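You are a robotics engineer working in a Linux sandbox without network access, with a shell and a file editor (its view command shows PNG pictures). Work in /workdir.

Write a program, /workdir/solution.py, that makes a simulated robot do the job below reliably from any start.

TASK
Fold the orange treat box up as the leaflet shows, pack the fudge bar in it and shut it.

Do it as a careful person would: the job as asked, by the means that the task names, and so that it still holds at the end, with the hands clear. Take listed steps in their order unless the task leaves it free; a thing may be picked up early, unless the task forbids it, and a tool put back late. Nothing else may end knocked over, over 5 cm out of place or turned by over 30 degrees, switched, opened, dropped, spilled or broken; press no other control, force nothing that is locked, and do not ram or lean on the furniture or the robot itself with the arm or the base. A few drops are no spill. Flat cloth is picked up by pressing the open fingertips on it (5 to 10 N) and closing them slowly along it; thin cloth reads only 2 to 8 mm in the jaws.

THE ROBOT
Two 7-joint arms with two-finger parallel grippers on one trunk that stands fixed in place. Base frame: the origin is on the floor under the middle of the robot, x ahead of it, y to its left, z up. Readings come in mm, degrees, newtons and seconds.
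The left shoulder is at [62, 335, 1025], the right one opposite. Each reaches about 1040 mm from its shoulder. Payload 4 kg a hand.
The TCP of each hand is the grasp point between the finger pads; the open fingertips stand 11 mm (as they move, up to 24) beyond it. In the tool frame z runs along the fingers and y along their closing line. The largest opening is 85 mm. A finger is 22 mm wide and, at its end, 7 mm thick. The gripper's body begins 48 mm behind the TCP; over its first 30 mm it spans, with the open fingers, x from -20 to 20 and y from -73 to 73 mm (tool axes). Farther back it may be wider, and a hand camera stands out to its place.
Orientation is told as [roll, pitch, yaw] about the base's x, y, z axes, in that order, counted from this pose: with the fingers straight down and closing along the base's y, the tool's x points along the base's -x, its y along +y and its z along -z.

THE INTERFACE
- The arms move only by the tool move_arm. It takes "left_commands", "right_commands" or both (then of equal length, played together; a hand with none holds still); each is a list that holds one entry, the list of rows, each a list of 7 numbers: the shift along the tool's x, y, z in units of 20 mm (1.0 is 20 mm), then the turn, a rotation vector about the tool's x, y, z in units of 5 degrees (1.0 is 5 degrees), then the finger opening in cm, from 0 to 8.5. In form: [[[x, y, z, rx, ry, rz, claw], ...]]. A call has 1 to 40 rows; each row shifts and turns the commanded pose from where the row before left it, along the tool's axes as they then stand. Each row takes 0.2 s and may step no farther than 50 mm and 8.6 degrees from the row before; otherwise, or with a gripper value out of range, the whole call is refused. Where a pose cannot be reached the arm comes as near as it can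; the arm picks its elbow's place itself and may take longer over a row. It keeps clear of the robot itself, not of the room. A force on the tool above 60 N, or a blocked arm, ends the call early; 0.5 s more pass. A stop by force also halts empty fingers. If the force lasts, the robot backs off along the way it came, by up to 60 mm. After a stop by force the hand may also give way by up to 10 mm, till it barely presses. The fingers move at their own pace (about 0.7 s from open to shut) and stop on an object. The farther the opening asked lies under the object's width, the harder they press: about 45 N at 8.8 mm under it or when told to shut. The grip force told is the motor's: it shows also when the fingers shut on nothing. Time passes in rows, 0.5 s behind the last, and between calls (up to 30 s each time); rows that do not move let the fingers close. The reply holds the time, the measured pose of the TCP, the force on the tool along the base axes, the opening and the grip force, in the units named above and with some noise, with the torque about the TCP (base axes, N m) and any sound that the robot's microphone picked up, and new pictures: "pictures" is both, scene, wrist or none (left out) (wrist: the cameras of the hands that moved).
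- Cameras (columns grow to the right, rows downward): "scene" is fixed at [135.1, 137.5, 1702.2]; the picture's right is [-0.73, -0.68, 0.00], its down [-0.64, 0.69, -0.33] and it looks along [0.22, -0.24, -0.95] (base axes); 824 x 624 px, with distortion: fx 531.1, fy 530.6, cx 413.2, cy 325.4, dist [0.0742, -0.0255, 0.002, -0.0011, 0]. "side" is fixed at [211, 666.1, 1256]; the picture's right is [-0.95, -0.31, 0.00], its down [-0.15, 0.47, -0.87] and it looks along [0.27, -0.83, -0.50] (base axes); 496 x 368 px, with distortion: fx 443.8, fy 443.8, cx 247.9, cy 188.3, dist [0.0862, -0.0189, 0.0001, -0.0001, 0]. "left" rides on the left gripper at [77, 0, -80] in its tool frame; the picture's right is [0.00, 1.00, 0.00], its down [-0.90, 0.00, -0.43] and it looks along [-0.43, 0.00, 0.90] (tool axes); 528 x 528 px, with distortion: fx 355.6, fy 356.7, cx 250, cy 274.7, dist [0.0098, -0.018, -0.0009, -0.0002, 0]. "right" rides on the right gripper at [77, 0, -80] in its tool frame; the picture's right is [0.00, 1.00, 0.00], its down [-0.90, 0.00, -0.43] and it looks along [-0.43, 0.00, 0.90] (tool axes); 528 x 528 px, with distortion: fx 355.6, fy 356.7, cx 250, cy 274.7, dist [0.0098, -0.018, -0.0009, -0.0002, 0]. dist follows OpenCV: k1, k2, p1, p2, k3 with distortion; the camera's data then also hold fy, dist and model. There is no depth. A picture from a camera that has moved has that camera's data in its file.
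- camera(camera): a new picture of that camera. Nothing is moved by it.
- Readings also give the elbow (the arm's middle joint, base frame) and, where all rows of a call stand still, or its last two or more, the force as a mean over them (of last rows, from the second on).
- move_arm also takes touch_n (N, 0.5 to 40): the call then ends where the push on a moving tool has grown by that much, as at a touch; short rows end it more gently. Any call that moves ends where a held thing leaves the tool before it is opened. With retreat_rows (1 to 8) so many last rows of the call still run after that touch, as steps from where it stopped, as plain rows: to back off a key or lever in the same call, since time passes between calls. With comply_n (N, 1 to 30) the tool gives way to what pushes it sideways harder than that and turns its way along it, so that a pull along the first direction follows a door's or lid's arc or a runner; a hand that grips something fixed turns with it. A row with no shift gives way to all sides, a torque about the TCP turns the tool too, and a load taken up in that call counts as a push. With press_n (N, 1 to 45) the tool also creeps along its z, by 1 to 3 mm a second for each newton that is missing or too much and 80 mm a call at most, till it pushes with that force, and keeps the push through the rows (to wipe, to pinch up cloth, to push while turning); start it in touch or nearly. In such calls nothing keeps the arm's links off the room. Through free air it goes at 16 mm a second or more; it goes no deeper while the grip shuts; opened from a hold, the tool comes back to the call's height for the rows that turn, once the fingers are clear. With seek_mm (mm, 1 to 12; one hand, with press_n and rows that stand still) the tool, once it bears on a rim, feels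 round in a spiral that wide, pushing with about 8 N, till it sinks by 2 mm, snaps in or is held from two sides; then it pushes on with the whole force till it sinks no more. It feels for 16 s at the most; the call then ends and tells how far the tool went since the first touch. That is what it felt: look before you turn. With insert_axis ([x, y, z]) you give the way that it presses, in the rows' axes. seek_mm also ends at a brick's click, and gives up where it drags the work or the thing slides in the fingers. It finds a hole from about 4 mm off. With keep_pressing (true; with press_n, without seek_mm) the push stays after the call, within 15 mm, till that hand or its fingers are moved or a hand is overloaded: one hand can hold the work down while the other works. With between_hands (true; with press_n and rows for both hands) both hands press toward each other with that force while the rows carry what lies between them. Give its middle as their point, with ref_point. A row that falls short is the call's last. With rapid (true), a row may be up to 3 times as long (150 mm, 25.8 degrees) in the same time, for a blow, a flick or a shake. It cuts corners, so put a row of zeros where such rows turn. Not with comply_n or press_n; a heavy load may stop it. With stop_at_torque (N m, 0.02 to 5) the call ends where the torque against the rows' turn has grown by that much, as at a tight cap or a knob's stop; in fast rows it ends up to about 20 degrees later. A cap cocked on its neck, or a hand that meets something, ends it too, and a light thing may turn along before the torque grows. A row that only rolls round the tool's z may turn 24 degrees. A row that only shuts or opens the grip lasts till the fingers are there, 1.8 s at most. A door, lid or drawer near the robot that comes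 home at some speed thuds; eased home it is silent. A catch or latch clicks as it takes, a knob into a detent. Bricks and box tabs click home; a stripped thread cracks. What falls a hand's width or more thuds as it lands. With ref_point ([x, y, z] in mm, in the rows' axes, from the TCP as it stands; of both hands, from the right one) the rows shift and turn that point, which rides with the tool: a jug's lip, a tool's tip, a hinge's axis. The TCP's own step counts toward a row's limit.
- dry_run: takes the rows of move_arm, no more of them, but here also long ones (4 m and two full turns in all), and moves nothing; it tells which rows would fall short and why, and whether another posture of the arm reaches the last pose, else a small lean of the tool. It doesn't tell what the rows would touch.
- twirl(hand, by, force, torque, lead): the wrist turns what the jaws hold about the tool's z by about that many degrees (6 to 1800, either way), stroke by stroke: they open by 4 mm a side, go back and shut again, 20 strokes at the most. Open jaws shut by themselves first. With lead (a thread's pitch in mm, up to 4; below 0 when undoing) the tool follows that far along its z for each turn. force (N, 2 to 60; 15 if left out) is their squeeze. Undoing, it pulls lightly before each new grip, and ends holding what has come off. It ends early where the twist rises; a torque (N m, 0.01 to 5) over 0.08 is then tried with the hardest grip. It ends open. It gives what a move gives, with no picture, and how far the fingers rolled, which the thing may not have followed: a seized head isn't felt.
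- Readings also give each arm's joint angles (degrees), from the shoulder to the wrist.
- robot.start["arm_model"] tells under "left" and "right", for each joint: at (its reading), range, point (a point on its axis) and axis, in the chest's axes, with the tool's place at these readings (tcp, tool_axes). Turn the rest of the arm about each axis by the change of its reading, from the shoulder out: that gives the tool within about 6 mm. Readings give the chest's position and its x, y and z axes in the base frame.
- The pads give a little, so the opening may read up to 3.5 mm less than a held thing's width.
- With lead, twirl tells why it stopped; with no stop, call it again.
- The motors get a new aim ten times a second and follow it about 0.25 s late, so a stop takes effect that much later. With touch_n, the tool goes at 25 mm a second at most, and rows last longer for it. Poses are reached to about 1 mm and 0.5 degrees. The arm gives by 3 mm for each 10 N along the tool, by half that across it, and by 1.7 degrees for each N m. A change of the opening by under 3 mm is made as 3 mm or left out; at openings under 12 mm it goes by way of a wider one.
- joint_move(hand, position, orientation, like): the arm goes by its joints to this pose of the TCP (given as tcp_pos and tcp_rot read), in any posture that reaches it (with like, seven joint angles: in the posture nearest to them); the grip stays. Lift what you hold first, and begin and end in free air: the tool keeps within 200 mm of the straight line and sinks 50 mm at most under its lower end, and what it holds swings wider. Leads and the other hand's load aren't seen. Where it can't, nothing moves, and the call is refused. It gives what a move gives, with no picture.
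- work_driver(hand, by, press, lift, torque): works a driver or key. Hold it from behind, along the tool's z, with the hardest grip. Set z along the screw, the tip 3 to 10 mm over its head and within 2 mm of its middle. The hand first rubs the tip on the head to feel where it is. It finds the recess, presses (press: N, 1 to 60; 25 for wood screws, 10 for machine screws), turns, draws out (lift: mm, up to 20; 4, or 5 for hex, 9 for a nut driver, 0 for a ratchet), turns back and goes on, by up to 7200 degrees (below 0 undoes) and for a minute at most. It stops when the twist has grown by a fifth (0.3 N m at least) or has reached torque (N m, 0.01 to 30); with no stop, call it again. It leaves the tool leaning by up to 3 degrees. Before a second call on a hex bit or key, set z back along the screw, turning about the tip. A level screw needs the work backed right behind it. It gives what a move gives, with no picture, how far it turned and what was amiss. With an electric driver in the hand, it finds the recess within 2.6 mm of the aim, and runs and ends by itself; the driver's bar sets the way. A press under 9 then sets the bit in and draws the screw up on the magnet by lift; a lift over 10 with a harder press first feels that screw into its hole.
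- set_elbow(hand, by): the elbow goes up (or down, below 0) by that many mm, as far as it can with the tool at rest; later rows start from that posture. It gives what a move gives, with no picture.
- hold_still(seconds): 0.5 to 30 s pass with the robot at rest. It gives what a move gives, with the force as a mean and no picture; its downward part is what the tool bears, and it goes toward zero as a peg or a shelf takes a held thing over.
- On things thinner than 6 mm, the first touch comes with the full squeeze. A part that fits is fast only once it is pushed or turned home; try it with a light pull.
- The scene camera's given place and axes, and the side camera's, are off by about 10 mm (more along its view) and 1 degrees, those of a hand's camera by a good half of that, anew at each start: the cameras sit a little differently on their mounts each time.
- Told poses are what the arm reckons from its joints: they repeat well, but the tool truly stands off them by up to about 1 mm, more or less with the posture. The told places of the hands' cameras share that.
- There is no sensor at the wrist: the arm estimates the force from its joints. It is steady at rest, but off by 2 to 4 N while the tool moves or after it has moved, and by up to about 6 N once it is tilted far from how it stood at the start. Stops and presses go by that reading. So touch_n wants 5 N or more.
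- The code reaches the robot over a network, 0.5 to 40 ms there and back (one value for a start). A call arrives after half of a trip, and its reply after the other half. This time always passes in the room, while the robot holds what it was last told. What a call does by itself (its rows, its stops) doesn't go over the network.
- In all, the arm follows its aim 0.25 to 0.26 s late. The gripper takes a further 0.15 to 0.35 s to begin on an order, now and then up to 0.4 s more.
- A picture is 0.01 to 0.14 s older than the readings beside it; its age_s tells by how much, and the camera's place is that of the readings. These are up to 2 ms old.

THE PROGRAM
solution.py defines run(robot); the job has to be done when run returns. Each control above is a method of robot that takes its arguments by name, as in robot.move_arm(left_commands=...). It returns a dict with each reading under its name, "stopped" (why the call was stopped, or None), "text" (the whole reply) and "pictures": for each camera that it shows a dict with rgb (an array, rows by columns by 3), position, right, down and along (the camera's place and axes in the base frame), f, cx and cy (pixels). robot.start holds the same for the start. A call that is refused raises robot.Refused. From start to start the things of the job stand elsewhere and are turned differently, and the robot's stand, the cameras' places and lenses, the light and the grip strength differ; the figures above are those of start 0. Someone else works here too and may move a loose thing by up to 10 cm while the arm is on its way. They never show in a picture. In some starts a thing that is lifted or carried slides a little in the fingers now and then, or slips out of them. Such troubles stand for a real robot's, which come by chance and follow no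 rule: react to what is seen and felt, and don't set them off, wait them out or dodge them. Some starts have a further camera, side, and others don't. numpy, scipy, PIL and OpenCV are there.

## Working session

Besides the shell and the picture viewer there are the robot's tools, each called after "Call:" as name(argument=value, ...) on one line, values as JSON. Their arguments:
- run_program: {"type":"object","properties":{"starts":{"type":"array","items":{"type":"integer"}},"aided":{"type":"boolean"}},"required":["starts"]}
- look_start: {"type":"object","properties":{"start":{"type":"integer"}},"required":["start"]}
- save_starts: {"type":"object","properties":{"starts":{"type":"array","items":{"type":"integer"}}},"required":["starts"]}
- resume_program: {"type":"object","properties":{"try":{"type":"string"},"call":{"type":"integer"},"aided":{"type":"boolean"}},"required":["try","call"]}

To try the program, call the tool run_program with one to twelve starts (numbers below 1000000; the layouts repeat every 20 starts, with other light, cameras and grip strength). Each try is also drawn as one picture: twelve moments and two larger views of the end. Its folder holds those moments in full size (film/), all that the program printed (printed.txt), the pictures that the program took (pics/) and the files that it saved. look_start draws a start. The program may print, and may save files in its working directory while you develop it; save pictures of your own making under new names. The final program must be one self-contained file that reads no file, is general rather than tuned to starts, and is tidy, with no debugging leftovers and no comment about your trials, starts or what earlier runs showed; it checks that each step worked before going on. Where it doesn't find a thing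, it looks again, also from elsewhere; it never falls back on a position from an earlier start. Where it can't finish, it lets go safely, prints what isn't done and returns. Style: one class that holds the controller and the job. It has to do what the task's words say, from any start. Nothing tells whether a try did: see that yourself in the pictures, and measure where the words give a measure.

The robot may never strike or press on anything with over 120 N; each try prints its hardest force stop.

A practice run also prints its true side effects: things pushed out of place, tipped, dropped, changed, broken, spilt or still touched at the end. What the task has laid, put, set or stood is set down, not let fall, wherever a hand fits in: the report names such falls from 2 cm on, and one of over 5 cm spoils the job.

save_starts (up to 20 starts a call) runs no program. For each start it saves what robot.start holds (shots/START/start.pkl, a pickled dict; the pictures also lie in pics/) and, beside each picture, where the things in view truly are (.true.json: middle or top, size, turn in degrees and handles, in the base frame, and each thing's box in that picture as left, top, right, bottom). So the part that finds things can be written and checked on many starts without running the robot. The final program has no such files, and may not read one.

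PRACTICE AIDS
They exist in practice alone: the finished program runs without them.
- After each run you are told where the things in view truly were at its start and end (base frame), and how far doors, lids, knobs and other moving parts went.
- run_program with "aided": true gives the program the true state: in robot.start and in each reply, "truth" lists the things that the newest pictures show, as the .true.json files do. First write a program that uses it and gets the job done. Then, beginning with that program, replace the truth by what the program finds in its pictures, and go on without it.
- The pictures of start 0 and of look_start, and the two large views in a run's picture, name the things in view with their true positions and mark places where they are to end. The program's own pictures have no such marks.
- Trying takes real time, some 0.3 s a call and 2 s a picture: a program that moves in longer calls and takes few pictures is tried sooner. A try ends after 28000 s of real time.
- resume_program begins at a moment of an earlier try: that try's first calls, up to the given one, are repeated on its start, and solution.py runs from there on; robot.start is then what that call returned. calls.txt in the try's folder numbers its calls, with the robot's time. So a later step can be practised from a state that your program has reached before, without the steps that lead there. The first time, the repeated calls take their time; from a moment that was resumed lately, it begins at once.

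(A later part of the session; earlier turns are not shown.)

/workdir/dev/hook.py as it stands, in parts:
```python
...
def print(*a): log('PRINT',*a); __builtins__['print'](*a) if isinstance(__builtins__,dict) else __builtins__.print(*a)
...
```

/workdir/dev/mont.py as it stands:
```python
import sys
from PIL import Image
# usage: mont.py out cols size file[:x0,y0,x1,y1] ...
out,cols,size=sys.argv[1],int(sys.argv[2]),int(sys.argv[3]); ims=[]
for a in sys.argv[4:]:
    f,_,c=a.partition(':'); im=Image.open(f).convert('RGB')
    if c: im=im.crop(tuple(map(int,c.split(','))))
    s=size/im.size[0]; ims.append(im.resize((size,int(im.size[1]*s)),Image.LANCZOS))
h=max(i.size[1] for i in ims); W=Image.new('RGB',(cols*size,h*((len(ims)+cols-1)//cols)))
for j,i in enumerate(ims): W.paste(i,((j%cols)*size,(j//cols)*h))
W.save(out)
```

```bash
cd /workdir && sed -n 1,420p solution.py
```

```text
"""Folds the flat treat box up, packs the fudge bar in it and shuts it.

Lengths are in mm, angles in degrees. The box frame lies on the table under the middle of the
box's floor: x runs to the right, y toward the lid. Side 1 is the right one, side -1 the left.

A hand pose is [x, y, z of the fingertips, lean toward x, lean toward y, yaw, opening].
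A state is a dict of the box's place, its hinge angles and the hand cameras' mounting errors.
"""
import collections
import itertools
import re

import cv2
import numpy as np
from scipy.spatial.transform import Rotation

LEFT, RIGHT = 'left', 'right'
HAND = {-1: LEFT, 1: RIGHT}
SHOULDER = {LEFT: (62, 335), RIGHT: (62, -335)}
POSTURE = [0, 20, -25, 88, 10, 74]      # elbow up, wrist unbent; the last joint is added to it
WRIST_REACH = (290, 700)                # least and most, from the shoulder
FINGERTIP = 4                           # thickness
FINGERS_DOWN = np.diag([-1.0, 1.0, -1.0])
MOUNT = {hand: [(hand, k) for k in range(6)] for hand in HAND.values()}
MOUNT_SPREAD = {key: spread for keys in MOUNT.values() for key, spread in zip(keys, (4, 4, 8, 0.4, 0.4, 0.4))}

CARD = 2.8                              # thickness
FUDGE = (100, 48, 22)
PLACE = ('x', 'y', 'yaw')
SQUARE = -90                            # the box's yaw with its lid away from the robot
WORK_DEPTH = 400                        # of the strip along the table's edge that the work keeps to
RAISING_Y = -70                         # where the front and back walls are raised
FOLDING_PLACE = (487, 0)                # where both arms have room for the later folds
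TRIES = 6                               # at each step
CELL = 4                                # of the table map
MAP_X, MAP_Y = np.arange(100, 900, CELL), np.arange(-560, 480, CELL)


def vec(*values):
    return np.array(values, float)


def sin(angle):
    return np.sin(np.radians(angle))


def cos(angle):
    return np.cos(np.radians(angle))


def bearing(x, y):
    return np.degrees(np.arctan2(y, x))


def wrap(angle, turn=360):
    return (angle + turn / 2) % turn - turn / 2


def arc(start, end, step):
    """Angles from just past start to end, at most step apart."""
    return np.linspace(start, end, int(np.ceil(abs(end - start) / step)) + 1)[1:]


def rotation(x, y, z):
    """The matrix of a rotation vector."""
    return cv2.Rodrigues(np.radians(vec(x, y, z)))[0]


# ---------------------------------------------------------------------------------- the hands

def tip_length(opening):
    """How far the fingertips stand beyond the TCP."""
    return np.sqrt(57.5 ** 2 - (opening / 2 - 5.5) ** 2) - 33


def tool_axes(pose):
    return rotation(-pose[4], pose[3], 0) @ rotation(0, 0, pose[5]) @ FINGERS_DOWN


def tcp(pose):
    return pose[:3] - tool_axes(pose)[:, 2] * tip_length(pose[6])


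def raised(pose, by):
    return np.r_[pose[:2], pose[2] + by, pose[3:]]


def easy_yaw(hand, place):
    """The yaw at which the last joint is in the middle of its range."""
    return bearing(*(place[:2] - vec(*SHOULDER[hand]))) + (180 if hand == LEFT else -180)


def row(start, end):
    """The move_arm row that leads from one pose to the next."""
    axes = tool_axes(start).T
    turn = Rotation.from_matrix(axes @ tool_axes(end)).as_rotvec(degrees=True)
    return np.r_[axes @ (tcp(end) - tcp(start)) / 20, turn / 5, end[6] / 10].tolist()


# ------------------------------------------------------------------------------------ the box

def cut_panels():
    """The flat blank: each panel's parent, hinge point, outward direction and outline."""
    def mirrored(half):
        return half + [(-x, y) for x, y in reversed(half) if x]

    def upright(half):
        return half + [(x, -y) for x, y in reversed(half)]

    panels = {
        'floor': (None, (0, 0), (0, 0), mirrored([(88.2, -52.5), (88.2, 52.5)])),
        'front': ('floor', (0, -52.5), (0, -1),
                  mirrored([(85, -52.5), (85, -101.5), (11, -101.5), (8, -94), (0, -90.5)])),
        'back': ('floor', (0, 52.5), (0, 1), mirrored([(85, 52.5), (85, 101.6)])),
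        'lid': ('back', (0, 101.6), (0, 1), mirrored([(77, 101.6), (77, 203.2)])),
        'tuck': ('lid', (0, 203.2), (0, 1),
                 mirrored([(72.5, 203.2), (72.5, 226), (69.8, 236), (62.5, 243.3), (52.5, 246)])),
    }
    ear = [(85, 55.5), (130, 55.5), (133, 58.5), (133, 83.5), (109.5, 98.2), (85, 99.3)]
    for side, name in HAND.items():
        for part, parent, hinge, outline in (
                ('front ear', 'front', 85, [(x, -y) for x, y in ear]),
                ('back ear', 'back', 85, ear),
                ('outer', 'floor', 88.2, upright([(88.2, 54), (137.3, 54)])),
                ('top', name + ' outer', 137.3, upright([(137.3, 50.5), (144.2, 50)])),
                ('inner', name + ' top', 144.2, upright([
                    (144.2, 50), (191.6, 46.5), (191.6, 38), (194.3, 35.5), (194.3, 19.5), (191.6, 17)])),
                ('wing', 'lid', 77, [
                    (77, 103), (88, 108), (99, 116.5), (110, 131.5), (116.6, 148), (116.6, 184), (77, 196.5)])):
            panels[f'{name} {part}'] = (
                parent, (side * hinge, 0), (side, 0), [(side * x, y) for x, y in outline])
    return {name: (parent, vec(*hinge, 0), vec(*outward, 0), np.array(outline, float))
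            for name, (parent, hinge, outward, outline) in panels.items()}


def rim_samples(spacing=4):
    """Points along the panels' outlines: the panel's number, the place and the outward normal."""
    samples = []
    for number, (*_, outline) in enumerate(PANELS.values()):
        sense = np.sign(cv2.contourArea(outline.astype(np.float32), True))
        for start, end in zip(outline, np.roll(outline, -1, 0)):
            length = np.linalg.norm(end - start)
            along, count = (end - start) / length, int(length / spacing)
            samples += [(number, *(start + along * length * (k + 0.5) / count), 0,
                         sense * along[1], -sense * along[0], 0) for k in range(count)]
    samples = np.array(samples)
    return samples[:, 0].astype(int), samples[:, 1:4], samples[:, 4:]


PANELS = cut_panels()
HINGES = list(PANELS)[1:]
SLABS = [np.array([(x, y, z) for x, y in outline for z in (-CARD / 2, CARD / 2)])
         for *_, outline in PANELS.values()]
RIM_PANEL, RIM_POINT, RIM_NORMAL = rim_samples()


def panel_frames(state):
    """The rotations and shifts that take each panel from the flat drawing to the base frame."""
    frames = {'floor': (rotation(0, 0, state['yaw']), vec(state['x'], state['y'], state['z'] + CARD / 2))}
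    for name in HINGES:
        parent, hinge, outward, _ = PANELS[name]
        turn = rotation(outward[1] * state[name], -outward[0] * state[name], 0)
        axes, shift = frames[parent]
        frames[name] = axes @ turn, shift + axes @ (hinge - turn @ hinge)
    return [np.array(part) for part in zip(*frames.values())]


def box_solids(state):
    return [slab @ axes.T + shift for slab, axes, shift in zip(SLABS, *panel_frames(state))]


def fudge_solids(state):
    corners = np.array(list(itertools.product((-0.5, 0.5), (-0.5, 0.5), (0, 1)))) * FUDGE
    return [corners @ rotation(0, 0, state['yaw']).T + (state['x'], state['y'], state['z'])]


def filled(shape, outlines):
    """A mask with the convex hulls of these sets of (column, row) points filled in."""
    mask = np.zeros(shape, np.uint8)
    for points in outlines:
        hull = cv2.convexHull(np.round(np.clip(points, -3000, 3000) * 16).astype(np.int32))
        cv2.fillConvexPoly(mask, hull, 1, shift=4)
    return mask


def footprint(solids):
    """The cells of the table map that lie under these solids."""
    return filled((len(MAP_Y), len(MAP_X)), [(s[:, :2] - (MAP_X[0], MAP_Y[0])) / CELL for s in solids])


# ------------------------------------------------------------------------------- the pictures

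def table_colour(picture):
    """The colour of the table in a picture that shows much of it."""
    rgb = picture['rgb'][::4, ::4].astype(np.float32) + 4
    return np.median(rgb[rgb[..., 2] >= np.percentile(rgb[..., 2], 65)], axis=0)


def read_picture(hand, picture, white):
    """Adds to a hand camera's picture which of its pixels are card, fudge wrapper or bare table."""
    rgb = picture['rgb'].astype(np.float32) + 4
    r, g, b = np.log(cv2.GaussianBlur(rgb, (0, 0), 0.8) / white).transpose(2, 0, 1)
    card = (r - b > 0.75) & (r - g > 0.33) & (r > -2)
    fudge = (b - g > 0.16) & (b > -1.7)
    light = (b > -1.3) & (r - b < 0.4) & ~fudge
    view = dict(picture, hand=hand, blue=rgb[..., 2] / white[2].item(),
                axes=np.array([picture[k] for k in ('right', 'down', 'along')], float))
    for name, mask in (('card', card), ('fudge', fudge), ('light', light)):
        view[name] = mask.astype(np.float32)
    return view


def project(view, state, points):
    """The pixels at which a view shows these points of the base frame."""
    mount = [state[key] for key in MOUNT[view['hand']]]
    local = ((points - view['position']) @ view['axes'].T - mount[:3]) @ rotation(*mount[3:])
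    depth = np.maximum(local[..., 2], 1)
    x, y = local[..., 0] / depth, local[..., 1] / depth
    k1, k2, p1, p2, k3 = view['dist']
    r2 = np.minimum(x * x + y * y, 1.3)
    gain = 1 + r2 * (k1 + r2 * (k2 + r2 * k3)) + 2 * np.clip(p1 * y + p2 * x, -0.01, 0.01)
    return np.stack([view['f'] * (x * gain + p2 * r2) + view['cx'],
                     view['fy'] * (y * gain + p1 * r2) + view['cy']], -1)


def sample(image, pixels):
    pixels = np.clip(pixels, -1e4, 1e4).astype(np.float32)
    return cv2.remap(image, pixels[..., 0], pixels[..., 1], cv2.INTER_LINEAR)


def silhouette(view, state, solids, shrink=1):
    pixels = (project(view, state, np.vstack(solids)) + 0.5) / shrink - 0.5
    shape = [size // shrink for size in view['blue'].shape]
    return filled(shape, np.split(pixels, np.cumsum([len(s) for s in solids[:-1]], dtype=int)))


def misfit(views, state):
    """The share of a band along the box's silhouette that shows table inside it or card outside."""
    wrong = seen = 0
    for view in views:
        mask = silhouette(view, state, box_solids(state))
        inside, outside = (abs(cv2.distanceTransform(part, cv2.DIST_L2, 3) - 12) < 6 for part in (mask, 1 - mask))
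        wrong += view['light'][inside].sum() + view['card'][outside].sum()
        seen += (view['light'] + view['card'])[inside | outside].sum()
    return wrong / max(seen, 3000)


def map_table(views, state, height=0):
    """For each cell of a level plane, the share of views that show card, fudge and bare table, and
    its brightness in blue."""
    cells = np.stack([*np.meshgrid(MAP_X, MAP_Y), np.full((len(MAP_Y), len(MAP_X)), state['z'] + height)], -1)
    pixels = [project(view, state, cells) for view in views]
    votes = {name: sum(sample(view[name], at) for view, at in zip(views, pixels))
             for name in ('card', 'fudge', 'light')}
    shares = {name: count / np.maximum(sum(votes.values()), 1) for name, count in votes.items()}
    blue = np.array([sample(view['blue'], at) for view, at in zip(views, pixels)])
    return dict(shares, blue=blue.sum(0) / np.maximum((blue > 0).sum(0), 1))


def match_outline(evidence, solids, state, yaws):
    """The place and yaw at which a shape fills most of what the map shows of it and is bare
    around; with a score from 0 to 1."""
    half, best = 70, dict(score=-np.inf)
    padded = cv2.copyMakeBorder(evidence, half, half, half, half, cv2.BORDER_CONSTANT)
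    for yaw in yaws:
        parts = solids(dict(state, x=0, y=0, yaw=yaw))
        inside = filled((2 * half + 1,) * 2, [s[:, :2] / CELL + half for s in parts])
        ring = cv2.dilate(inside, np.ones((9, 9), np.uint8)) - inside
        scores = cv2.matchTemplate(padded, np.float32(inside / inside.sum() - ring / ring.sum()), cv2.TM_CCORR)
        _, score, _, (column, line) = cv2.minMaxLoc(scores)
        if score > best['score']:
            best = dict(score=score, x=float(MAP_X[column]), y=float(MAP_Y[line]), yaw=float(yaw))
    return best.pop('score'), best


def search(views, state, solids, colour, grids, shrink=2, inertia=1):
    """Tries each grid of values in turn and keeps those whose silhouette holds most of a colour.
    A change has to gain inertia pixels for each mm or degree."""
    evidence = [cv2.resize(2 * view[colour] - view['light'] - view['card'], None, fx=1 / shrink, fy=1 / shrink,
                           interpolation=cv2.INTER_AREA) for view in views]
    expected = state

    def merit(trial, keys):
        parts = solids(trial)
        held = sum(np.vdot(silhouette(view, trial, parts, shrink), e) for view, e in zip(views, evidence))
        return held * shrink ** 2 - inertia * sum(abs(trial[key] - expected[key]) for key in keys)

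    for grid in grids:
        trials = [state] + [{**state, **dict(zip(grid, values))} for values in itertools.product(*grid.values())]
        state = max(trials, key=lambda trial: merit(trial, grid))
    return state


def match_edges(view, state, reach):
    """Pairs the points on the box's silhouette with the card's edges up to reach pixels away.
    Gives the paired points' panels, places, normals in the picture and edge pixels, and the
    number of points that should have had an edge."""
    axes, shifts = panel_frames(state)
    axes = axes[RIM_PANEL]
    points = np.einsum('nij,nj->ni', axes, RIM_POINT) + shifts[RIM_PANEL]
    outward, face = np.einsum('nij,nj->ni', axes, RIM_NORMAL), axes[:, :, 2]
    pixels = project(view, state, points)
    along, out, up = (project(view, state, points + step) - pixels
                      for step in (np.cross(face, outward), outward, face))
    normal = along[:, ::-1] * (1, -1) / np.maximum(np.linalg.norm(along, axis=1), 1e-6)[:, None]
    normal *= np.sign((normal * out).sum(1))[:, None]
    lift = np.sign((normal * up).sum(1))[:, None] * CARD / 2
    pixels += lift * up

    mask = silhouette(view, state, box_solids(state))
    free = ~sample(mask, pixels[:, None] + normal[:, None] * vec(2.5, 4, 7)[:, None]).any(1)
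    offsets = np.arange(-reach - 5, reach + 5.1, 0.5)
    line = pixels[:, None] + normal[:, None] * offsets[:, None]
    blue, card, light = (sample(view[name], line) for name in ('blue', 'card', 'light'))
    middle = np.arange(10, len(offsets) - 10)
    slope = np.gradient(cv2.GaussianBlur(blue, (5, 1), 0), axis=1)
    is_edge = (np.maximum(card[:, middle - 5], card[:, middle - 10]) * light[:, middle + 6] > 0.4) & (
        slope[:, middle] >= np.maximum(slope[:, middle - 1], slope[:, middle + 1]))
    strength = slope[:, middle] * is_edge / (1 + (offsets[middle] / reach) ** 2)
    found = np.flatnonzero(free & (strength.max(1) > 0.015))
    peak = middle[strength[found].argmax(1)]
    before, at, after = (slope[found, peak + k] for k in (-1, 0, 1))
    offset = offsets[peak] + 0.25 * (after - before) / np.maximum(2 * at - before - after, 1e-6)
    in_sight = free & ((card + light)[:, [0, -1]].min(1) > 0.5)
    return (RIM_PANEL[found], RIM_POINT[found] + lift[found] * (0, 0, 1), normal[found],
            pixels[found] + normal[found] * offset[:, None]), max(in_sight.sum(), len(found))


def fit(views, state, spread, reaches=(12, 8, 5, 3, 3)):
    """Adjusts the values named in spread, each by about that much at most, till the box's
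    silhouette lies on the card's edges. Gives the state and the share of the outline that fits."""
    keys, expected = list(spread), state
    stiffness = 1 / vec(*spread.values()) ** 2
    for reach in reaches:
        matches, counts = zip(*(match_edges(view, state, reach) for view in views))

        def misses(trial):
            axes, shifts = panel_frames(trial)
            return np.concatenate([
                ((project(view, trial, np.einsum('nij,nj->ni', axes[panel], point) + shifts[panel]) - edge)
                 * normal).sum(1) for view, (panel, point, normal, edge) in zip(views, matches)])

        miss = misses(state)
        slopes = np.array([(misses({**state, key: state[key] + 0.1}) - miss) / 0.1 for key in keys])
        drift, step = vec(*(state[key] - expected[key] for key in keys)), np.zeros(len(keys))
        for _ in range(4):
            weighted = slopes / (1 + ((miss + step @ slopes) * 3 / reach) ** 2)
            step = -np.linalg.solve(weighted @ slopes.T + np.diag(stiffness), weighted @ miss + stiffness * drift)
        state = {**state, **{key: state[key] + change for key, change in zip(keys, step)}}
    return state, (abs(misses(state)) < 1.5).sum() / max(sum(counts), 60)


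class BoxFolder:
    """The controller and the job. A step that goes wrong raises RuntimeError."""

    def __init__(self, robot):
        self.robot, self.reply = robot, robot.start
        self.aim = {hand: vec(0, 0, 0, 0, 0, 0, 85) for hand in HAND.values()}
        self.state = dict.fromkeys([*HINGES, *MOUNT[LEFT], *MOUNT[RIGHT]], 0.0)
        self.state.update(x=400.0, y=0.0, z=740.0, yaw=SQUARE)      # first guesses, to be measured
        self.table = dict.fromkeys(HAND.values(), self.state['z'])  # its height as each arm reckons it
        self.edge = None            # x of the table's near edge
        self.bare = None            # map of the free table
        self.fudge = None           # its x, y, z and yaw
        self.hold = None            # the opening at which the fingers hold it gently
        self.place = None           # where the box is to stand for the next steps
        self.white = {}             # the table's colour in each camera
        self.views = []
        self.doubted = vec(0, 0, 0)   # the box's place when a picture last seemed to belie it
        self.calibrated = False
        self.clicks = 0             # heard so far
        self.creased = set()        # the sides that are ready to be rolled over
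        self.clicked = set()        # the sides whose tabs have clicked home
        self.loose = HINGES         # the hinges that no lock holds
        self.tries = collections.Counter()
        self.task = 'finding the box and the fudge bar'
        self.read_aims()

    # ------------------------------------------------------------------------------- moving

    def measured(self, hand):
        """The pose in which the hand stands, with the yaw and opening in keeping with its aim."""
        pose = self.aim[hand].copy()
        axes = Rotation.from_euler('xyz', self.reply[hand + '_tcp_rot'], degrees=True).as_matrix() @ FINGERS_DOWN
        sideways = max(np.hypot(*axes[:2, 2]), 1e-9)
        pose[3:5] = -axes[:2, 2] / sideways * bearing(-axes[2, 2], sideways)
        upright = rotation(pose[4], -pose[3], 0) @ axes @ FINGERS_DOWN
        pose[5] += wrap(bearing(*upright[:2, 0]) - pose[5])
        pose[:3] = self.reply[hand + '_tcp_pos'] + axes[:, 2] * tip_length(pose[6])
        return pose

    def read_aims(self):
        self.aim = {hand: self.measured(hand) for hand in self.aim}

    def force(self, hand):
        return np.array(self.reply[hand + '_wrist_force'], float)

    def table_pose(self, hand, point, lean=(0, 0), yaw=0, opening=0):
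        """A pose from a point of the base frame whose z counts from the table."""
        point = vec(point[0], point[1], point[2] + self.table[hand])
        easy = easy_yaw(hand, point)
        return vec(*point, *lean, easy + wrap(yaw - easy), opening)

    def pose(self, hand, point, lean=(0, 0), spin=0, opening=0, tool_point=(0, 0, 0), box=None):
        """The pose that has a point of the tool, counted from between the fingertips, at a point of
        the box frame. At spin 0 the camera is toward the box's front, at 90 toward its right."""
        box = box or self.state
        axes = rotation(0, 0, box['yaw'])
        pose = self.table_pose(hand, axes @ vec(*point) + (box['x'], box['y'], 0), axes[:2, :2] @ vec(*lean),
                               spin + box['yaw'] - SQUARE, opening)
        pose[:3] -= tool_axes(pose) @ vec(*tool_point)
        return pose

    def move(self, left=(), right=(), step=35, turn=8, carrying=False, **options):
        """Leads the hands through lists of poses, in rows of at most step and turn. Card that slides
        from the fingers is no reason to stop. Tells whether a touch ended the move."""
        paths = {hand: list(path) for hand, path in ((LEFT, left), (RIGHT, right)) if len(path)}
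        tracks = {hand: [self.aim[hand]] for hand in paths}
        for k in range(max(map(len, paths.values()))):
            legs = {hand: (tracks[hand][-1], path[min(k, len(path) - 1)]) for hand, path in paths.items()}
```

```bash
cd /workdir && python3 -c "
from PIL import Image
import glob
f=sorted(glob.glob('runs/099_start228/film/11_*'))[0]
print(Image.open(f).size)"
python3 dev/mont.py /tmp/final20.png 5 380 $(for d in runs/09[789]_*; do ls $d/film/11_*; done)
```

```text
(640, 400)
```

```bash
cd /workdir && sed -n 420,900p solution.py
```

```text
            legs = {hand: (tracks[hand][-1], path[min(k, len(path) - 1)]) for hand, path in paths.items()}
            count = max(max(1, np.linalg.norm(b[:3] - a[:3]) / step, np.linalg.norm(tcp(b) - tcp(a)) / 48,
                            (np.linalg.norm(b[3:5] - a[3:5]) + abs(b[5] - a[5])) / turn) for a, b in legs.values())
            for hand, (a, b) in legs.items():
                tracks[hand] += list(np.linspace(a, b, int(np.ceil(count)) + 1)[1:])
        total = len(next(iter(tracks.values()))) - 1
        for first in range(0, total, 40):
            last = min(first + 40, total)
            rows = {hand + '_commands': [[row(*track[k:k + 2]) for k in range(first, last)]]
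                    for hand, track in tracks.items()}
            self.reply = self.robot.move_arm(**rows, **options)
            self.clicks += self.reply['text'].count('click')
            stopped, short = self.reply['stopped'], 'out of reach' in self.reply['text']
            if not stopped and not short:
                self.aim.update({hand: track[last] for hand, track in tracks.items()})
                continue
            number = re.search(r'row (\d+)', self.reply['text'])
            reached = min(first + int(number.group(1)), last) if number else last
            rest = {hand: tracks[hand][reached:] if hand in tracks else [aim] for hand, aim in self.aim.items()}
            self.aim.update({hand: rest[hand][0] for hand in rest})
            self.aim.update({hand: self.measured(hand) for hand in (rest if stopped else tracks)})
            if stopped and 'held thing' in stopped and not carrying:
                return self.move(**rest, step=step, turn=turn, **options)
            if stopped and 'touch_n' in options:
                return True
            raise RuntimeError(stopped or 'a pose is out of reach')
        return False

    def go(self, hand, *poses, **options):
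        return self.move(**{hand: poses}, **options)

    def approach(self, **paths):
        """Turns the hands where they are and brings them over the box."""
        self.move(**{hand: [np.r_[self.aim[hand][:5], path[0][5:]]] for hand, path in paths.items()})
        self.move(**paths)
        self.check_box(list(paths))

    def check_pinch(self, *hands, widest=6):
        """Makes sure that the shut fingers press firmly, with card between them. Jaws that come to
        rest with a weak squeeze take hold anew."""
        for hand in hands:
            shut = self.aim[hand]
            loose = np.r_[shut[:6], self.reply[hand + '_width'] + 11]
            for path in ([shut] * 3, *[[loose] * 4 + [shut] * 6] * 3):
                if self.reply[hand + '_grasp_force'] < 20:
                    self.go(hand, *path)
            if not 1.5 < self.reply[hand + '_width'] < widest:
                raise RuntimeError('the fingers have missed the card')

    def take_posture(self, hand, pose):
        """Goes by the joints into the standard posture at a pose in free air."""
        last_joint = (easy_yaw(hand, pose) - pose[5]) * (1 if hand == LEFT else -1)
        orientation = Rotation.from_matrix(tool_axes(pose) @ FINGERS_DOWN).as_euler('xyz', degrees=True)
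        self.reply = self.robot.joint_move(hand=hand, position=tcp(pose).tolist(), orientation=orientation.tolist(),
                                           like=POSTURE + [float(last_joint)])
        self.aim[hand] = pose
        if self.reply['stopped']:
            self.read_aims()
            raise RuntimeError(self.reply['stopped'])

    def lookouts(self, x, y, apart=130, height=270):
        """The poses from which the hands' cameras look at a spot from its left and right."""
        return {hand: self.table_pose(hand, (x, y - side * apart, height), (0, -side * 12), side * 90, 85)
                for side, hand in HAND.items()}

    def withdraw(self, poses):
        """Lifts both hands and brings them to these poses."""
        paths = {}
        for hand, pose in poses.items():
            lifted = self.aim[hand].copy()
            lifted[2] = max(lifted[2], self.table[hand] + 150)
            paths[hand] = [lifted, np.r_[pose[:5], lifted[5], pose[6]]]
        try:
            self.move(**paths)
        except RuntimeError:
            if min(aim[2] for aim in self.aim.values()) < self.state['z'] + 140:
                raise
        for hand, pose in poses.items():
            self.take_posture(hand, pose)

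    def let_go(self):
        """Opens the fingers a little and draws each hand back along them."""
        for hand in sorted(self.aim, key=lambda hand: -self.aim[hand][2]):
            pose = self.measured(hand)
            if pose[2] < self.table[hand] + 200:
                pose[2] += 3
                pose[6] = min(85, self.reply[hand + '_width'] + 16)
                away = np.r_[pose[:3] - tool_axes(pose)[:, 2] * 50 + (0, 0, 30), pose[3:]]
                try:
                    self.go(hand, *[pose] * 4, away, step=15)
                except (RuntimeError, self.robot.Refused):
                    pass

    def feel_table(self, poses):
        """Lowers the shut fingertips from these poses till they find the table."""
        def at(height):
            return {hand: [np.r_[pose[:2], self.table[hand] + height, pose[3:]]] for hand, pose in poses.items()}

        self.move(**at(20))
        if not self.move(**at(-25), step=3, touch_n=7):
            raise RuntimeError('the table is not where it was seen')
        self.gauge_table(*poses)
        self.state['z'] = np.mean(list(self.table.values()))
        self.move(**at(40))

    def gauge_table(self, *hands):
        """Presses fingertips that are all but on the table down on it, and notes its height. An arm
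        reckons that a little differently in each posture."""
        self.move(**{hand: [raised(self.aim[hand], -4)] for hand in hands}, step=2)
        for hand in hands:
            pose = self.measured(hand)
            self.table[hand] = pose[2] - (pose[6] / 2 + FINGERTIP) * abs(tool_axes(pose)[2, 1])

    # ------------------------------------------------------------------------------ looking

    def photograph(self, hands=(LEFT, RIGHT)):
        pictures = {hand: self.robot.camera(camera=hand)['pictures'][hand] for hand in hands}
        return [read_picture(hand, picture, self.white.setdefault(hand, table_colour(picture)))
                for hand, picture in pictures.items()]

    def box_has_moved(self, hands):
        return misfit(self.photograph(hands), self.state) > 0.11

    def check_box(self, hands):
        """Makes sure that the box is still where it was seen, unless a full look has just borne that out."""
        place = vec(self.state['x'], self.state['y'], self.state['yaw'])
        if np.linalg.norm(place - self.doubted) > 6 and self.box_has_moved(hands):
            self.doubted = place
            raise RuntimeError('the box is not where it was seen')
        self.doubted = vec(0, 0, 0)

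    def survey(self):
        """Finds the blank, the fudge bar and the free table."""
        height = self.state['z'] + 340
        self.move(**{hand: [np.r_[aim[:2], max(aim[2], height), aim[3:]]] for hand, aim in self.aim.items()})
        poses = self.lookouts(400, 0, 320, 340)
        for hand in sorted(poses, key=lambda hand: np.linalg.norm(poses[hand][:2] - self.aim[hand][:2])):
            self.take_posture(hand, poses[hand])
        views = self.photograph()
        for x, y in ((330, -80), (540, -80), (400, 100), (400, -220)):
            self.withdraw(self.lookouts(x, y, 130, 320))
            views += self.photograph()
            if self.find_blank(views, z=10):
                break
        else:
            raise RuntimeError('the flat box is nowhere to be seen')
        self.table = dict.fromkeys(self.table, self.state['z'])
        self.views = views
        seen = map_table(views, self.state)
        blank = footprint(box_solids(self.state))
        lines = abs(MAP_Y) < 300
        top = np.median(np.maximum(seen['blue'], 0.6 * blank)[lines], axis=0)
        self.edge = MAP_X[3 + np.convolve(np.minimum(top, 0.8), [1] * 4 + [-1] * 4, 'valid')[:80].argmax()] + CELL / 2
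        self.find_fudge()
        movable = cv2.dilate(blank | footprint(fudge_solids(self.fudge)), np.ones((11, 11), np.uint8))
        self.bare = (((seen['blue'] > 0.5) & (seen['card'] < 0.2) | (movable > 0)) & (MAP_X > self.edge)
                     & (MAP_X < self.edge + WORK_DEPTH)).astype(np.uint8)
        room = cv2.distanceTransform(self.bare & (1 - movable), cv2.DIST_L2, 3) * CELL
        spots = {}
        for side, hand in HAND.items():
            lines, columns = np.nonzero((room > 25) & (side * (MAP_Y[:, None] + 70) < -100) & (MAP_X > 360))
            best = np.hypot(MAP_X[columns] - 420, MAP_Y[lines] + 70 + side * 120).argmin()
            spots[hand] = self.table_pose(hand, (MAP_X[columns[best]], MAP_Y[lines[best]], 150), yaw=side * 90)
        self.move(**{hand: [pose] for hand, pose in spots.items()})
        self.feel_table(spots)
        self.look()

    def find_blank(self, views, **spread):
        """Looks for the flat blank all over the table, and roughly fits the cameras' mounts to it."""
        seen = map_table(views, self.state)
        score, place = match_outline(seen['card'] - seen['light'], box_solids, self.state, range(-180, 180, 5))
        state, share = fit(views, {**self.state, **place}, dict(MOUNT_SPREAD, x=20, y=20, yaw=8, **spread),
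                           (14, 10, 6, 4, 3, 3))
        found = score > 1 and share > 0.6
        if found:
            self.state = state
        return found

    def calibrate(self):
        """Fits the cameras' mounts to pictures of the flat blank, taken with the hands turned
        every way."""
        views = list(self.views)
        x, y = np.clip(np.vstack(box_solids(self.state)).mean(0)[:2], (380, -140), (460, -30))
        for turn in (100, 200):
            self.move(**{hand: [self.table_pose(
                hand, (x - 60 * sin(turn), y - side * 135, 290),
                (-10 * sin(turn), -side * 5), side * (90 + turn), 85)] for side, hand in HAND.items()})
            views += self.photograph()
        state, share = fit(views, self.state, dict(MOUNT_SPREAD, x=10, y=10, yaw=3), (16, 12, 9, 6, 4, 3, 2, 2))
        self.calibrated = share > 0.75
        if self.calibrated:
            self.state = state

    def look(self, expected=None):
        """Takes the hands out of the way and finds how the box stands. Expected holds the angles
        that the last step should have left."""
        for back, height in ((20, 270), (50, 330), (-10, 270)):
            self.withdraw(self.lookouts(min(self.state['x'] - back, 540), np.clip(self.state['y'], -170, 100),
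                                        height=height))
            self.views = self.photograph()
            if not self.calibrated:
                self.find_blank(self.views)
                return
            state, share = self.estimate(expected or {})
            if share > 0.7:
                break
            self.state = {**self.state, **{key: state[key] for key in PLACE}}
        else:
            raise RuntimeError('the box cannot be made out; it may have tipped over')
        self.state = state
        if self.tuck_is_in():           # only from behind does a small gap under the lid show
            self.go(LEFT, self.pose(LEFT, (-20, 95, 160), (0, 0), 180, 85))
            self.views += self.photograph([LEFT])
            self.state = search(self.views, {**self.state, 'lid': 91}, box_solids, 'card',
                                [{'lid': range(60, 91)}], inertia=100)

    def estimate(self, expected):
        """Fits the box's place and hinges to the last pictures, searching more widely if the outline
        does not fit. Gives the state and the share of the outline that fits."""
        def around(state, reach, count, *keys):
            return {key: state[key] + np.linspace(-reach, reach, count) for key in keys}

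        def sweeps(hinges):
            pairs = [(PANELS[hinge][0], hinge) for hinge in hinges if PANELS[hinge][0] in hinges and 'ear' not in hinge]
            return [*(dict.fromkeys(pair, range(0, 110, 12)) for pair in pairs),
                    *({hinge: range(-20, 125, 5)} for hinge in hinges)]

        def settle(state, grids, inertia):
            state = search(self.views, state, box_solids, 'card', grids, 2, inertia)
            return fit(self.views, state, {'x': 5, 'y': 5, 'yaw': 2, **{
                hinge: 6 if hinge in bent or abs(state[hinge]) > 2.5 else 0.1 for hinge in self.loose}})

        expected = {hinge: angle for hinge, angle in expected.items() if hinge in self.loose}
        guess = {**self.state, **expected}
        bent = [hinge for hinge in self.loose if hinge in expected or abs(guess[hinge]) > 8]
        state, _ = settle(guess, [*sweeps(expected), around(guess, 12, 7, 'x', 'y'), around(guess, 6, 7, 'yaw')], 8)
        state, share = settle(state, sweeps(bent), 2)
        if share < 0.8:
            for reach in (120, 40, 15):
                guess = search(self.views, guess, box_solids, 'card', [
                    around(guess, reach, 9, 'x', 'y'), around(guess, reach / 2.5, 11, 'yaw'), *sweeps(expected)], 4, 3)
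            state, share = max((state, share), settle(state, sweeps(self.loose), 4), settle(guess, sweeps(bent), 4),
                               key=lambda result: result[1])
        return state, share

    def spot_fudge(self, views, level=None):
        """Where the pictures show the fudge bar, or None. One picture needs the level of its underside."""
        state = dict(self.state, z=level or self.state['z'])
        seen = map_table(views, state, FUDGE[2] - 4)
        score, place = match_outline(seen['fudge'], fudge_solids, state, range(-90, 90, 15))
        if score < 0.2:
            return None
        state.update(place)
        may_lean = not level and np.hypot(*(state[key] - self.state[key] for key in 'xy')) < 130
        levels = [{'z': state['z'] + vec(0, 15, 25, 35, 45)}] if may_lean else []
        for reach in (12, 6, 3, 2):
            grids = [{key: state[key] + np.linspace(-reach, reach, 7)} for key in PLACE]
            state = search(views, state, fudge_solids, 'fudge', grids, 1)
            state = search(views, dict(state, z=level or self.state['z']), fudge_solids, 'fudge', levels, 1, 25)
        return {key: state[key] for key in (*PLACE, 'z')}

    def find_fudge(self):
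        """Finds the fudge bar in the last pictures, or else from other places."""
        views = self.views
        for x, y in ((400, 130), (560, 100), (330, 0), (520, -150), (None, None)):
            self.fudge = self.spot_fudge(views)
            if self.fudge:
                return
            if x is None:
                raise RuntimeError('the fudge bar is nowhere to be seen')
            self.withdraw(self.lookouts(x, y, 170, 330))
            views = self.photograph()

    # ------------------------------------------------------------------------ the fudge bar

    def pick_fudge(self):
        """Takes the bar gently by its long sides with the left hand and lifts it off the table."""
        def grip(height, opening=68, near=None):
            near = self.aim[LEFT][5] if near is None else near
            return vec(self.fudge['x'], self.fudge['y'], self.fudge['z'] - self.state['z'] + self.table[LEFT] + height,
                       0, 0, near + wrap(self.fudge['yaw'] - near, 180), opening)

        self.find_fudge()
        self.withdraw(self.lookouts(420, 0, 250))
        place = vec(self.fudge['x'], self.fudge['y'])
        yaw, wing = easy_yaw(LEFT, place), self.pose(LEFT, (-116, 52, 0))[:2] - place
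        if self.state['back'] > 35 and np.linalg.norm(wing) < 150:      # the camera has to pass the lid
            yaw += wrap(bearing(*wing) - yaw).clip(-125, 125)
        self.go(LEFT, grip(260, 85, yaw))
        for height, slack in ((130, 40), (70, 25), (35, 8)):
            self.go(LEFT, grip(height))
            self.follow_fudge(slack)
        if self.go(LEFT, grip(33), grip(9), step=4, touch_n=6):
            raise RuntimeError('a finger has met something')
        self.follow_fudge(8)
        self.go(LEFT, grip(9), grip(9, 56))
        self.close_gently()
        self.carry(grip(22, self.hold), step=7)

    def close_gently(self):
        """Shuts the fingers just enough to hold the bar. The jaws stop only to a millimetre and drive on
        hard if they fall well short, so it takes some light touches till one comes out right."""
        place, self.hold = self.aim[LEFT][:6], FUDGE[1] - 0.9
        for touch in range(30):
            self.go(LEFT, np.r_[place, self.hold + 4], *[np.r_[place, self.hold]] * 3)
            squeeze = np.mean([self.robot.hold_still(seconds=0.5)['left_grasp_force'] for _ in range(4)])
            if squeeze > 1.7:
                return
            self.hold -= 0.3 if squeeze < 0.3 or touch == 0 else 0.02
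        raise RuntimeError('the fingers do not find the fudge bar')

    def follow_fudge(self, slack):
        """Corrects the bar's place by a picture of the hand that is coming down on it."""
        seen = self.spot_fudge(self.photograph([LEFT]), self.fudge['z'])
        if not seen or np.hypot(*(seen[key] - self.fudge[key] for key in 'xy')) > slack:
            raise RuntimeError('the fudge bar is not where it was seen')
        self.fudge = seen

    def holds_fudge(self):
        return self.reply['left_grasp_force'] > 0.7

    def carry(self, *poses, step=20, **options):
        if self.go(LEFT, *poses, step=step, carrying=True, **options) or not self.holds_fudge():
            raise RuntimeError('the fudge bar has met something' if self.holds_fudge() else
                               'the fudge bar is not in the fingers')

    def set_fudge_down(self):
        spot = self.aim[LEFT]

        def at(height, opening):
            return np.r_[spot[:2], self.table[LEFT] + height, spot[3:6], opening]

        self.go(LEFT, at(8.5, self.hold), step=4, touch_n=10)
        height = self.aim[LEFT][2] - self.table[LEFT]
        self.go(LEFT, *[at(height, 62)] * 5, at(height + 50, 62), step=15)

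    def work_zone(self):
        """The cells of the table that the blank and the fingers are still going to pass over."""
        stations = [(self.state['x'], self.state['y'], self.state['yaw'])]
        if self.state['front'] < 35:
            stations = [*self.plan_shift()[0], (*self.place, SQUARE)]
        stations += [(FOLDING_PLACE[0], stations[-1][1], SQUARE), (*FOLDING_PLACE, SQUARE)]
        flat, solids = {**self.state, **dict.fromkeys(HINGES, 0)}, []
        for start, end in zip(stations, stations[1:]):
            end = vec(*end[:2], start[2] + wrap(end[2] - start[2]))
            for place in np.linspace(start, end, 2 + int(np.abs((end - start) * (1, 1, 4)).max() / 20)):
                solids += box_solids({**flat, **dict(zip(PLACE, place))})
        beyond = MAP_X - FOLDING_PLACE[0]
        hands = (beyond > -30) & (beyond < (200 if self.place == FOLDING_PLACE else 30))
        return footprint(solids) | hands & (abs(MAP_Y[:, None] - FOLDING_PLACE[1]) < 290)

    def fudge_is_clear(self):
        self.fudge = self.spot_fudge(self.views, self.state['z']) or self.fudge
        room = cv2.distanceTransform(1 - self.work_zone(), cv2.DIST_L2, 5) * CELL
        return room[footprint(fudge_solids(self.fudge)) > 0].min() > 10

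    def park_fudge(self):
        """Sets the bar aside, where the folding will not touch it."""
        room = cv2.distanceTransform(1 - self.work_zone(), cv2.DIST_L2, 5) * CELL
        room = np.minimum(room, cv2.distanceTransform(self.bare, cv2.DIST_L2, 5) * CELL + 10)
        x, y = np.meshgrid(MAP_X, MAP_Y)
        reach = np.hypot(x - SHOULDER[LEFT][0], y - SHOULDER[LEFT][1])
        way = np.hypot(x - self.fudge['x'], y - self.fudge['y']) + 500 * (x > FOLDING_PLACE[0])
        options = []
        for yaw, size in ((0, FUDGE[1::-1]), (90, FUDGE[:2])):
            gap = cv2.erode(room, np.ones([length // CELL + 1 for length in size], np.uint8))
            merit = np.where((reach > 300) & (reach < 640) & (y > 0), np.minimum(gap, 32) - way / 40, -np.inf)
            options.append((merit.max(), x.flat[merit.argmax()], y.flat[merit.argmax()], yaw))
        _, x, y, yaw = max(options)
        self.pick_fudge()
        easy = easy_yaw(LEFT, vec(x, y))
        self.carry(self.table_pose(LEFT, (x, y, 22), yaw=easy + wrap(yaw - easy, 180), opening=self.hold))
        self.set_fudge_down()
        self.fudge.update(x=x, y=y, yaw=yaw)

    def pack_fudge(self):
        """Carries the bar low to the box's left, lifts it over the wall and lowers it as far as the
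        hand fits in. If the way is not clear, the bar goes back on the table."""
        def over(height, opening=None, x=0, y=-8):
            return self.pose(LEFT, (x, y - (height - 22) * 0.12, height), (0, -7), 90, opening or self.hold)

        self.pick_fudge()
        start, beside = self.aim[LEFT], over(25, x=-175, y=-55)
        way = [start, np.r_[beside[:3], start[3:]], beside, over(76, x=-160, y=-35), over(76, y=-15), over(72)]
        if self.fudge_offset() < 90:        # it was leaning on the rim
            way = [start, np.r_[start[:2], self.table[LEFT] + 90, start[3:]], over(90), over(72)]
        try:
            self.carry(*way[1:], step=25)
            self.check_box([RIGHT])
            self.carry(over(22), step=5, touch_n=8)
        except RuntimeError:
            if self.holds_fudge():
                reached = np.argmin([np.linalg.norm((pose - self.aim[LEFT])[:6]) for pose in way])
                self.carry(*way[reached::-1])
                self.set_fudge_down()
            raise
        self.go(LEFT, *[over(22, 53)] * 5)
        self.go(LEFT, over(100, 53), over(130, 53, -120, -35), step=15)

    def fudge_offset(self):
        return np.hypot(self.fudge['x'] - self.state['x'], self.fudge['y'] - self.state['y'])

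    def is_packed(self):
        self.find_fudge()
        return self.fudge_offset() < 42 and self.fudge['z'] < self.state['z'] + 20

    # ------------------------------------------------------------------------ the flat blank

    def is_at(self, place, slack=15):
        return (np.hypot(self.state['x'] - place[0], self.state['y'] - place[1]) < slack
                and abs(wrap(self.state['yaw'] - SQUARE)) < slack / 3)

    def plan_shift(self):
        """The places through which two fingertips, set in opposite inner corners of the blank, take
        it toward its place; and the corner of the left one."""
        start, goal = vec(self.state['x'], self.state['y']), vec(*self.place)
        yaw = self.state['yaw']
        wanted, options = wrap(SQUARE - yaw), []
        rim = np.vstack([outline for *_, outline in PANELS.values()])
        for corner in itertools.product((139, -139), (64.5, -64.5)):
            slant = wrap(yaw + bearing(*corner) - 90)       # of the line between the hands
            turn = np.clip(slant + wanted, -100, 100) - slant
            path = [(*start, yaw)]
            for share in np.linspace(0, 1, int(abs(turn) / 6) + 3):
                x, y = start + (goal - start) * share
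                axes = rotation(0, 0, yaw + turn * share)[:2, :2]
                x = min(x, self.edge + WORK_DEPTH - (rim @ axes[0]).max())
                path.append((max(x, self.edge + 14 + abs(axes[0] @ corner)), y, yaw + turn * share))
            arms = [rotation(0, 0, place[2])[:2, :2] @ corner for place in path]
            reaches = vec(*(np.linalg.norm(place[:2] - side * arm - SHOULDER[hand])
                            for place, arm in zip(path, arms) for side, hand in HAND.items()))
            cost = (abs(wanted - turn) + 0.1 * max(abs(slant), abs(slant + turn)) + 1000 * (abs(slant) > 100)
                    + 2 * abs(reaches - reaches.clip(*WRIST_REACH)).max()
                    + 2 * max(0, self.edge + 10 + abs(arms[0][0]) - start[0]))
            options.append((cost, path, corner))
        return min(options)[1:]

    def shift_blank(self):
        path, corner = self.plan_shift()
        middle = (path[0][2] + path[-1][2]) / 2

        def finger(side, place, height, clearance=0):
            point = -side * (vec(*corner) + np.sign(corner) * clearance)
            pose = self.pose(HAND[side], (*point, height), box=dict(zip(PLACE, place)))
            pose[2] += 2.5 * (pose[0] < self.edge + 8)      # so that it cannot catch on the table's edge
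            easy = easy_yaw(HAND[side], vec(*path[len(path) // 2][:2]) + (0, -side * 130))
            pose[5] = easy + wrap(middle - SQUARE - easy, 180) + place[2] - middle
            return pose

        def both(*stations):
            return {hand: [finger(side, *station) for station in stations] for side, hand in HAND.items()}

        self.approach(**both((path[0], 110, 10)))
        self.move(**both((path[0], 12, 10)))
        self.move(**both((path[0], -1.5, 10), (path[0], -1.5, 10), (path[0], -1.5)), step=5)
        self.move(**both(*[(place, -1.5) for place in path[1:]]), step=20)
        self.move(**both((path[-1], 0, 5), (path[-1], 60, 5)))
        self.state.update(zip(PLACE, path[-1]))

    # ------------------------------------------------------------- the front and back walls

    def front_holder(self, y, height):
        return self.pose(RIGHT, (0, y, height), (17, 36), -115)

    def front_lifter(self, y, height):
        """Open fingertips whose inner edges bear on the front wall's cut edge."""
        return self.pose(LEFT, (0, y, height), opening=50, tool_point=(-11, 0, 0))

    def break_back_crease(self):
        """Holds the back wall down and levers the floor up by the front edge, so that this crease
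        gives before the lid's does when the back is raised."""
        def lever(radius, angle, lift=0):
            return self.front_lifter(52.5 - radius * cos(angle), radius * sin(angle) + lift)

        self.approach(left=[lever(185, 0, 120)], right=[self.front_holder(76, 120)])
        self.move([lever(165, 0, 15)], [self.front_holder(76, 20)])
        self.move([lever(159, 0, -0.5)], [self.front_holder(76, -8)], step=4)
        self.gauge_table(LEFT)
        self.go(LEFT, lever(159, 0, -1.5), lever(148, 0, -1.5), step=5)
        self.go(LEFT, *[lever(148, a) for a in arc(0, 50, 4)], step=20)
        self.go(LEFT, *[lever(148, a) for a in arc(50, 22, 6)], lever(172, 22), lever(185, 0, 60), step=20)
```

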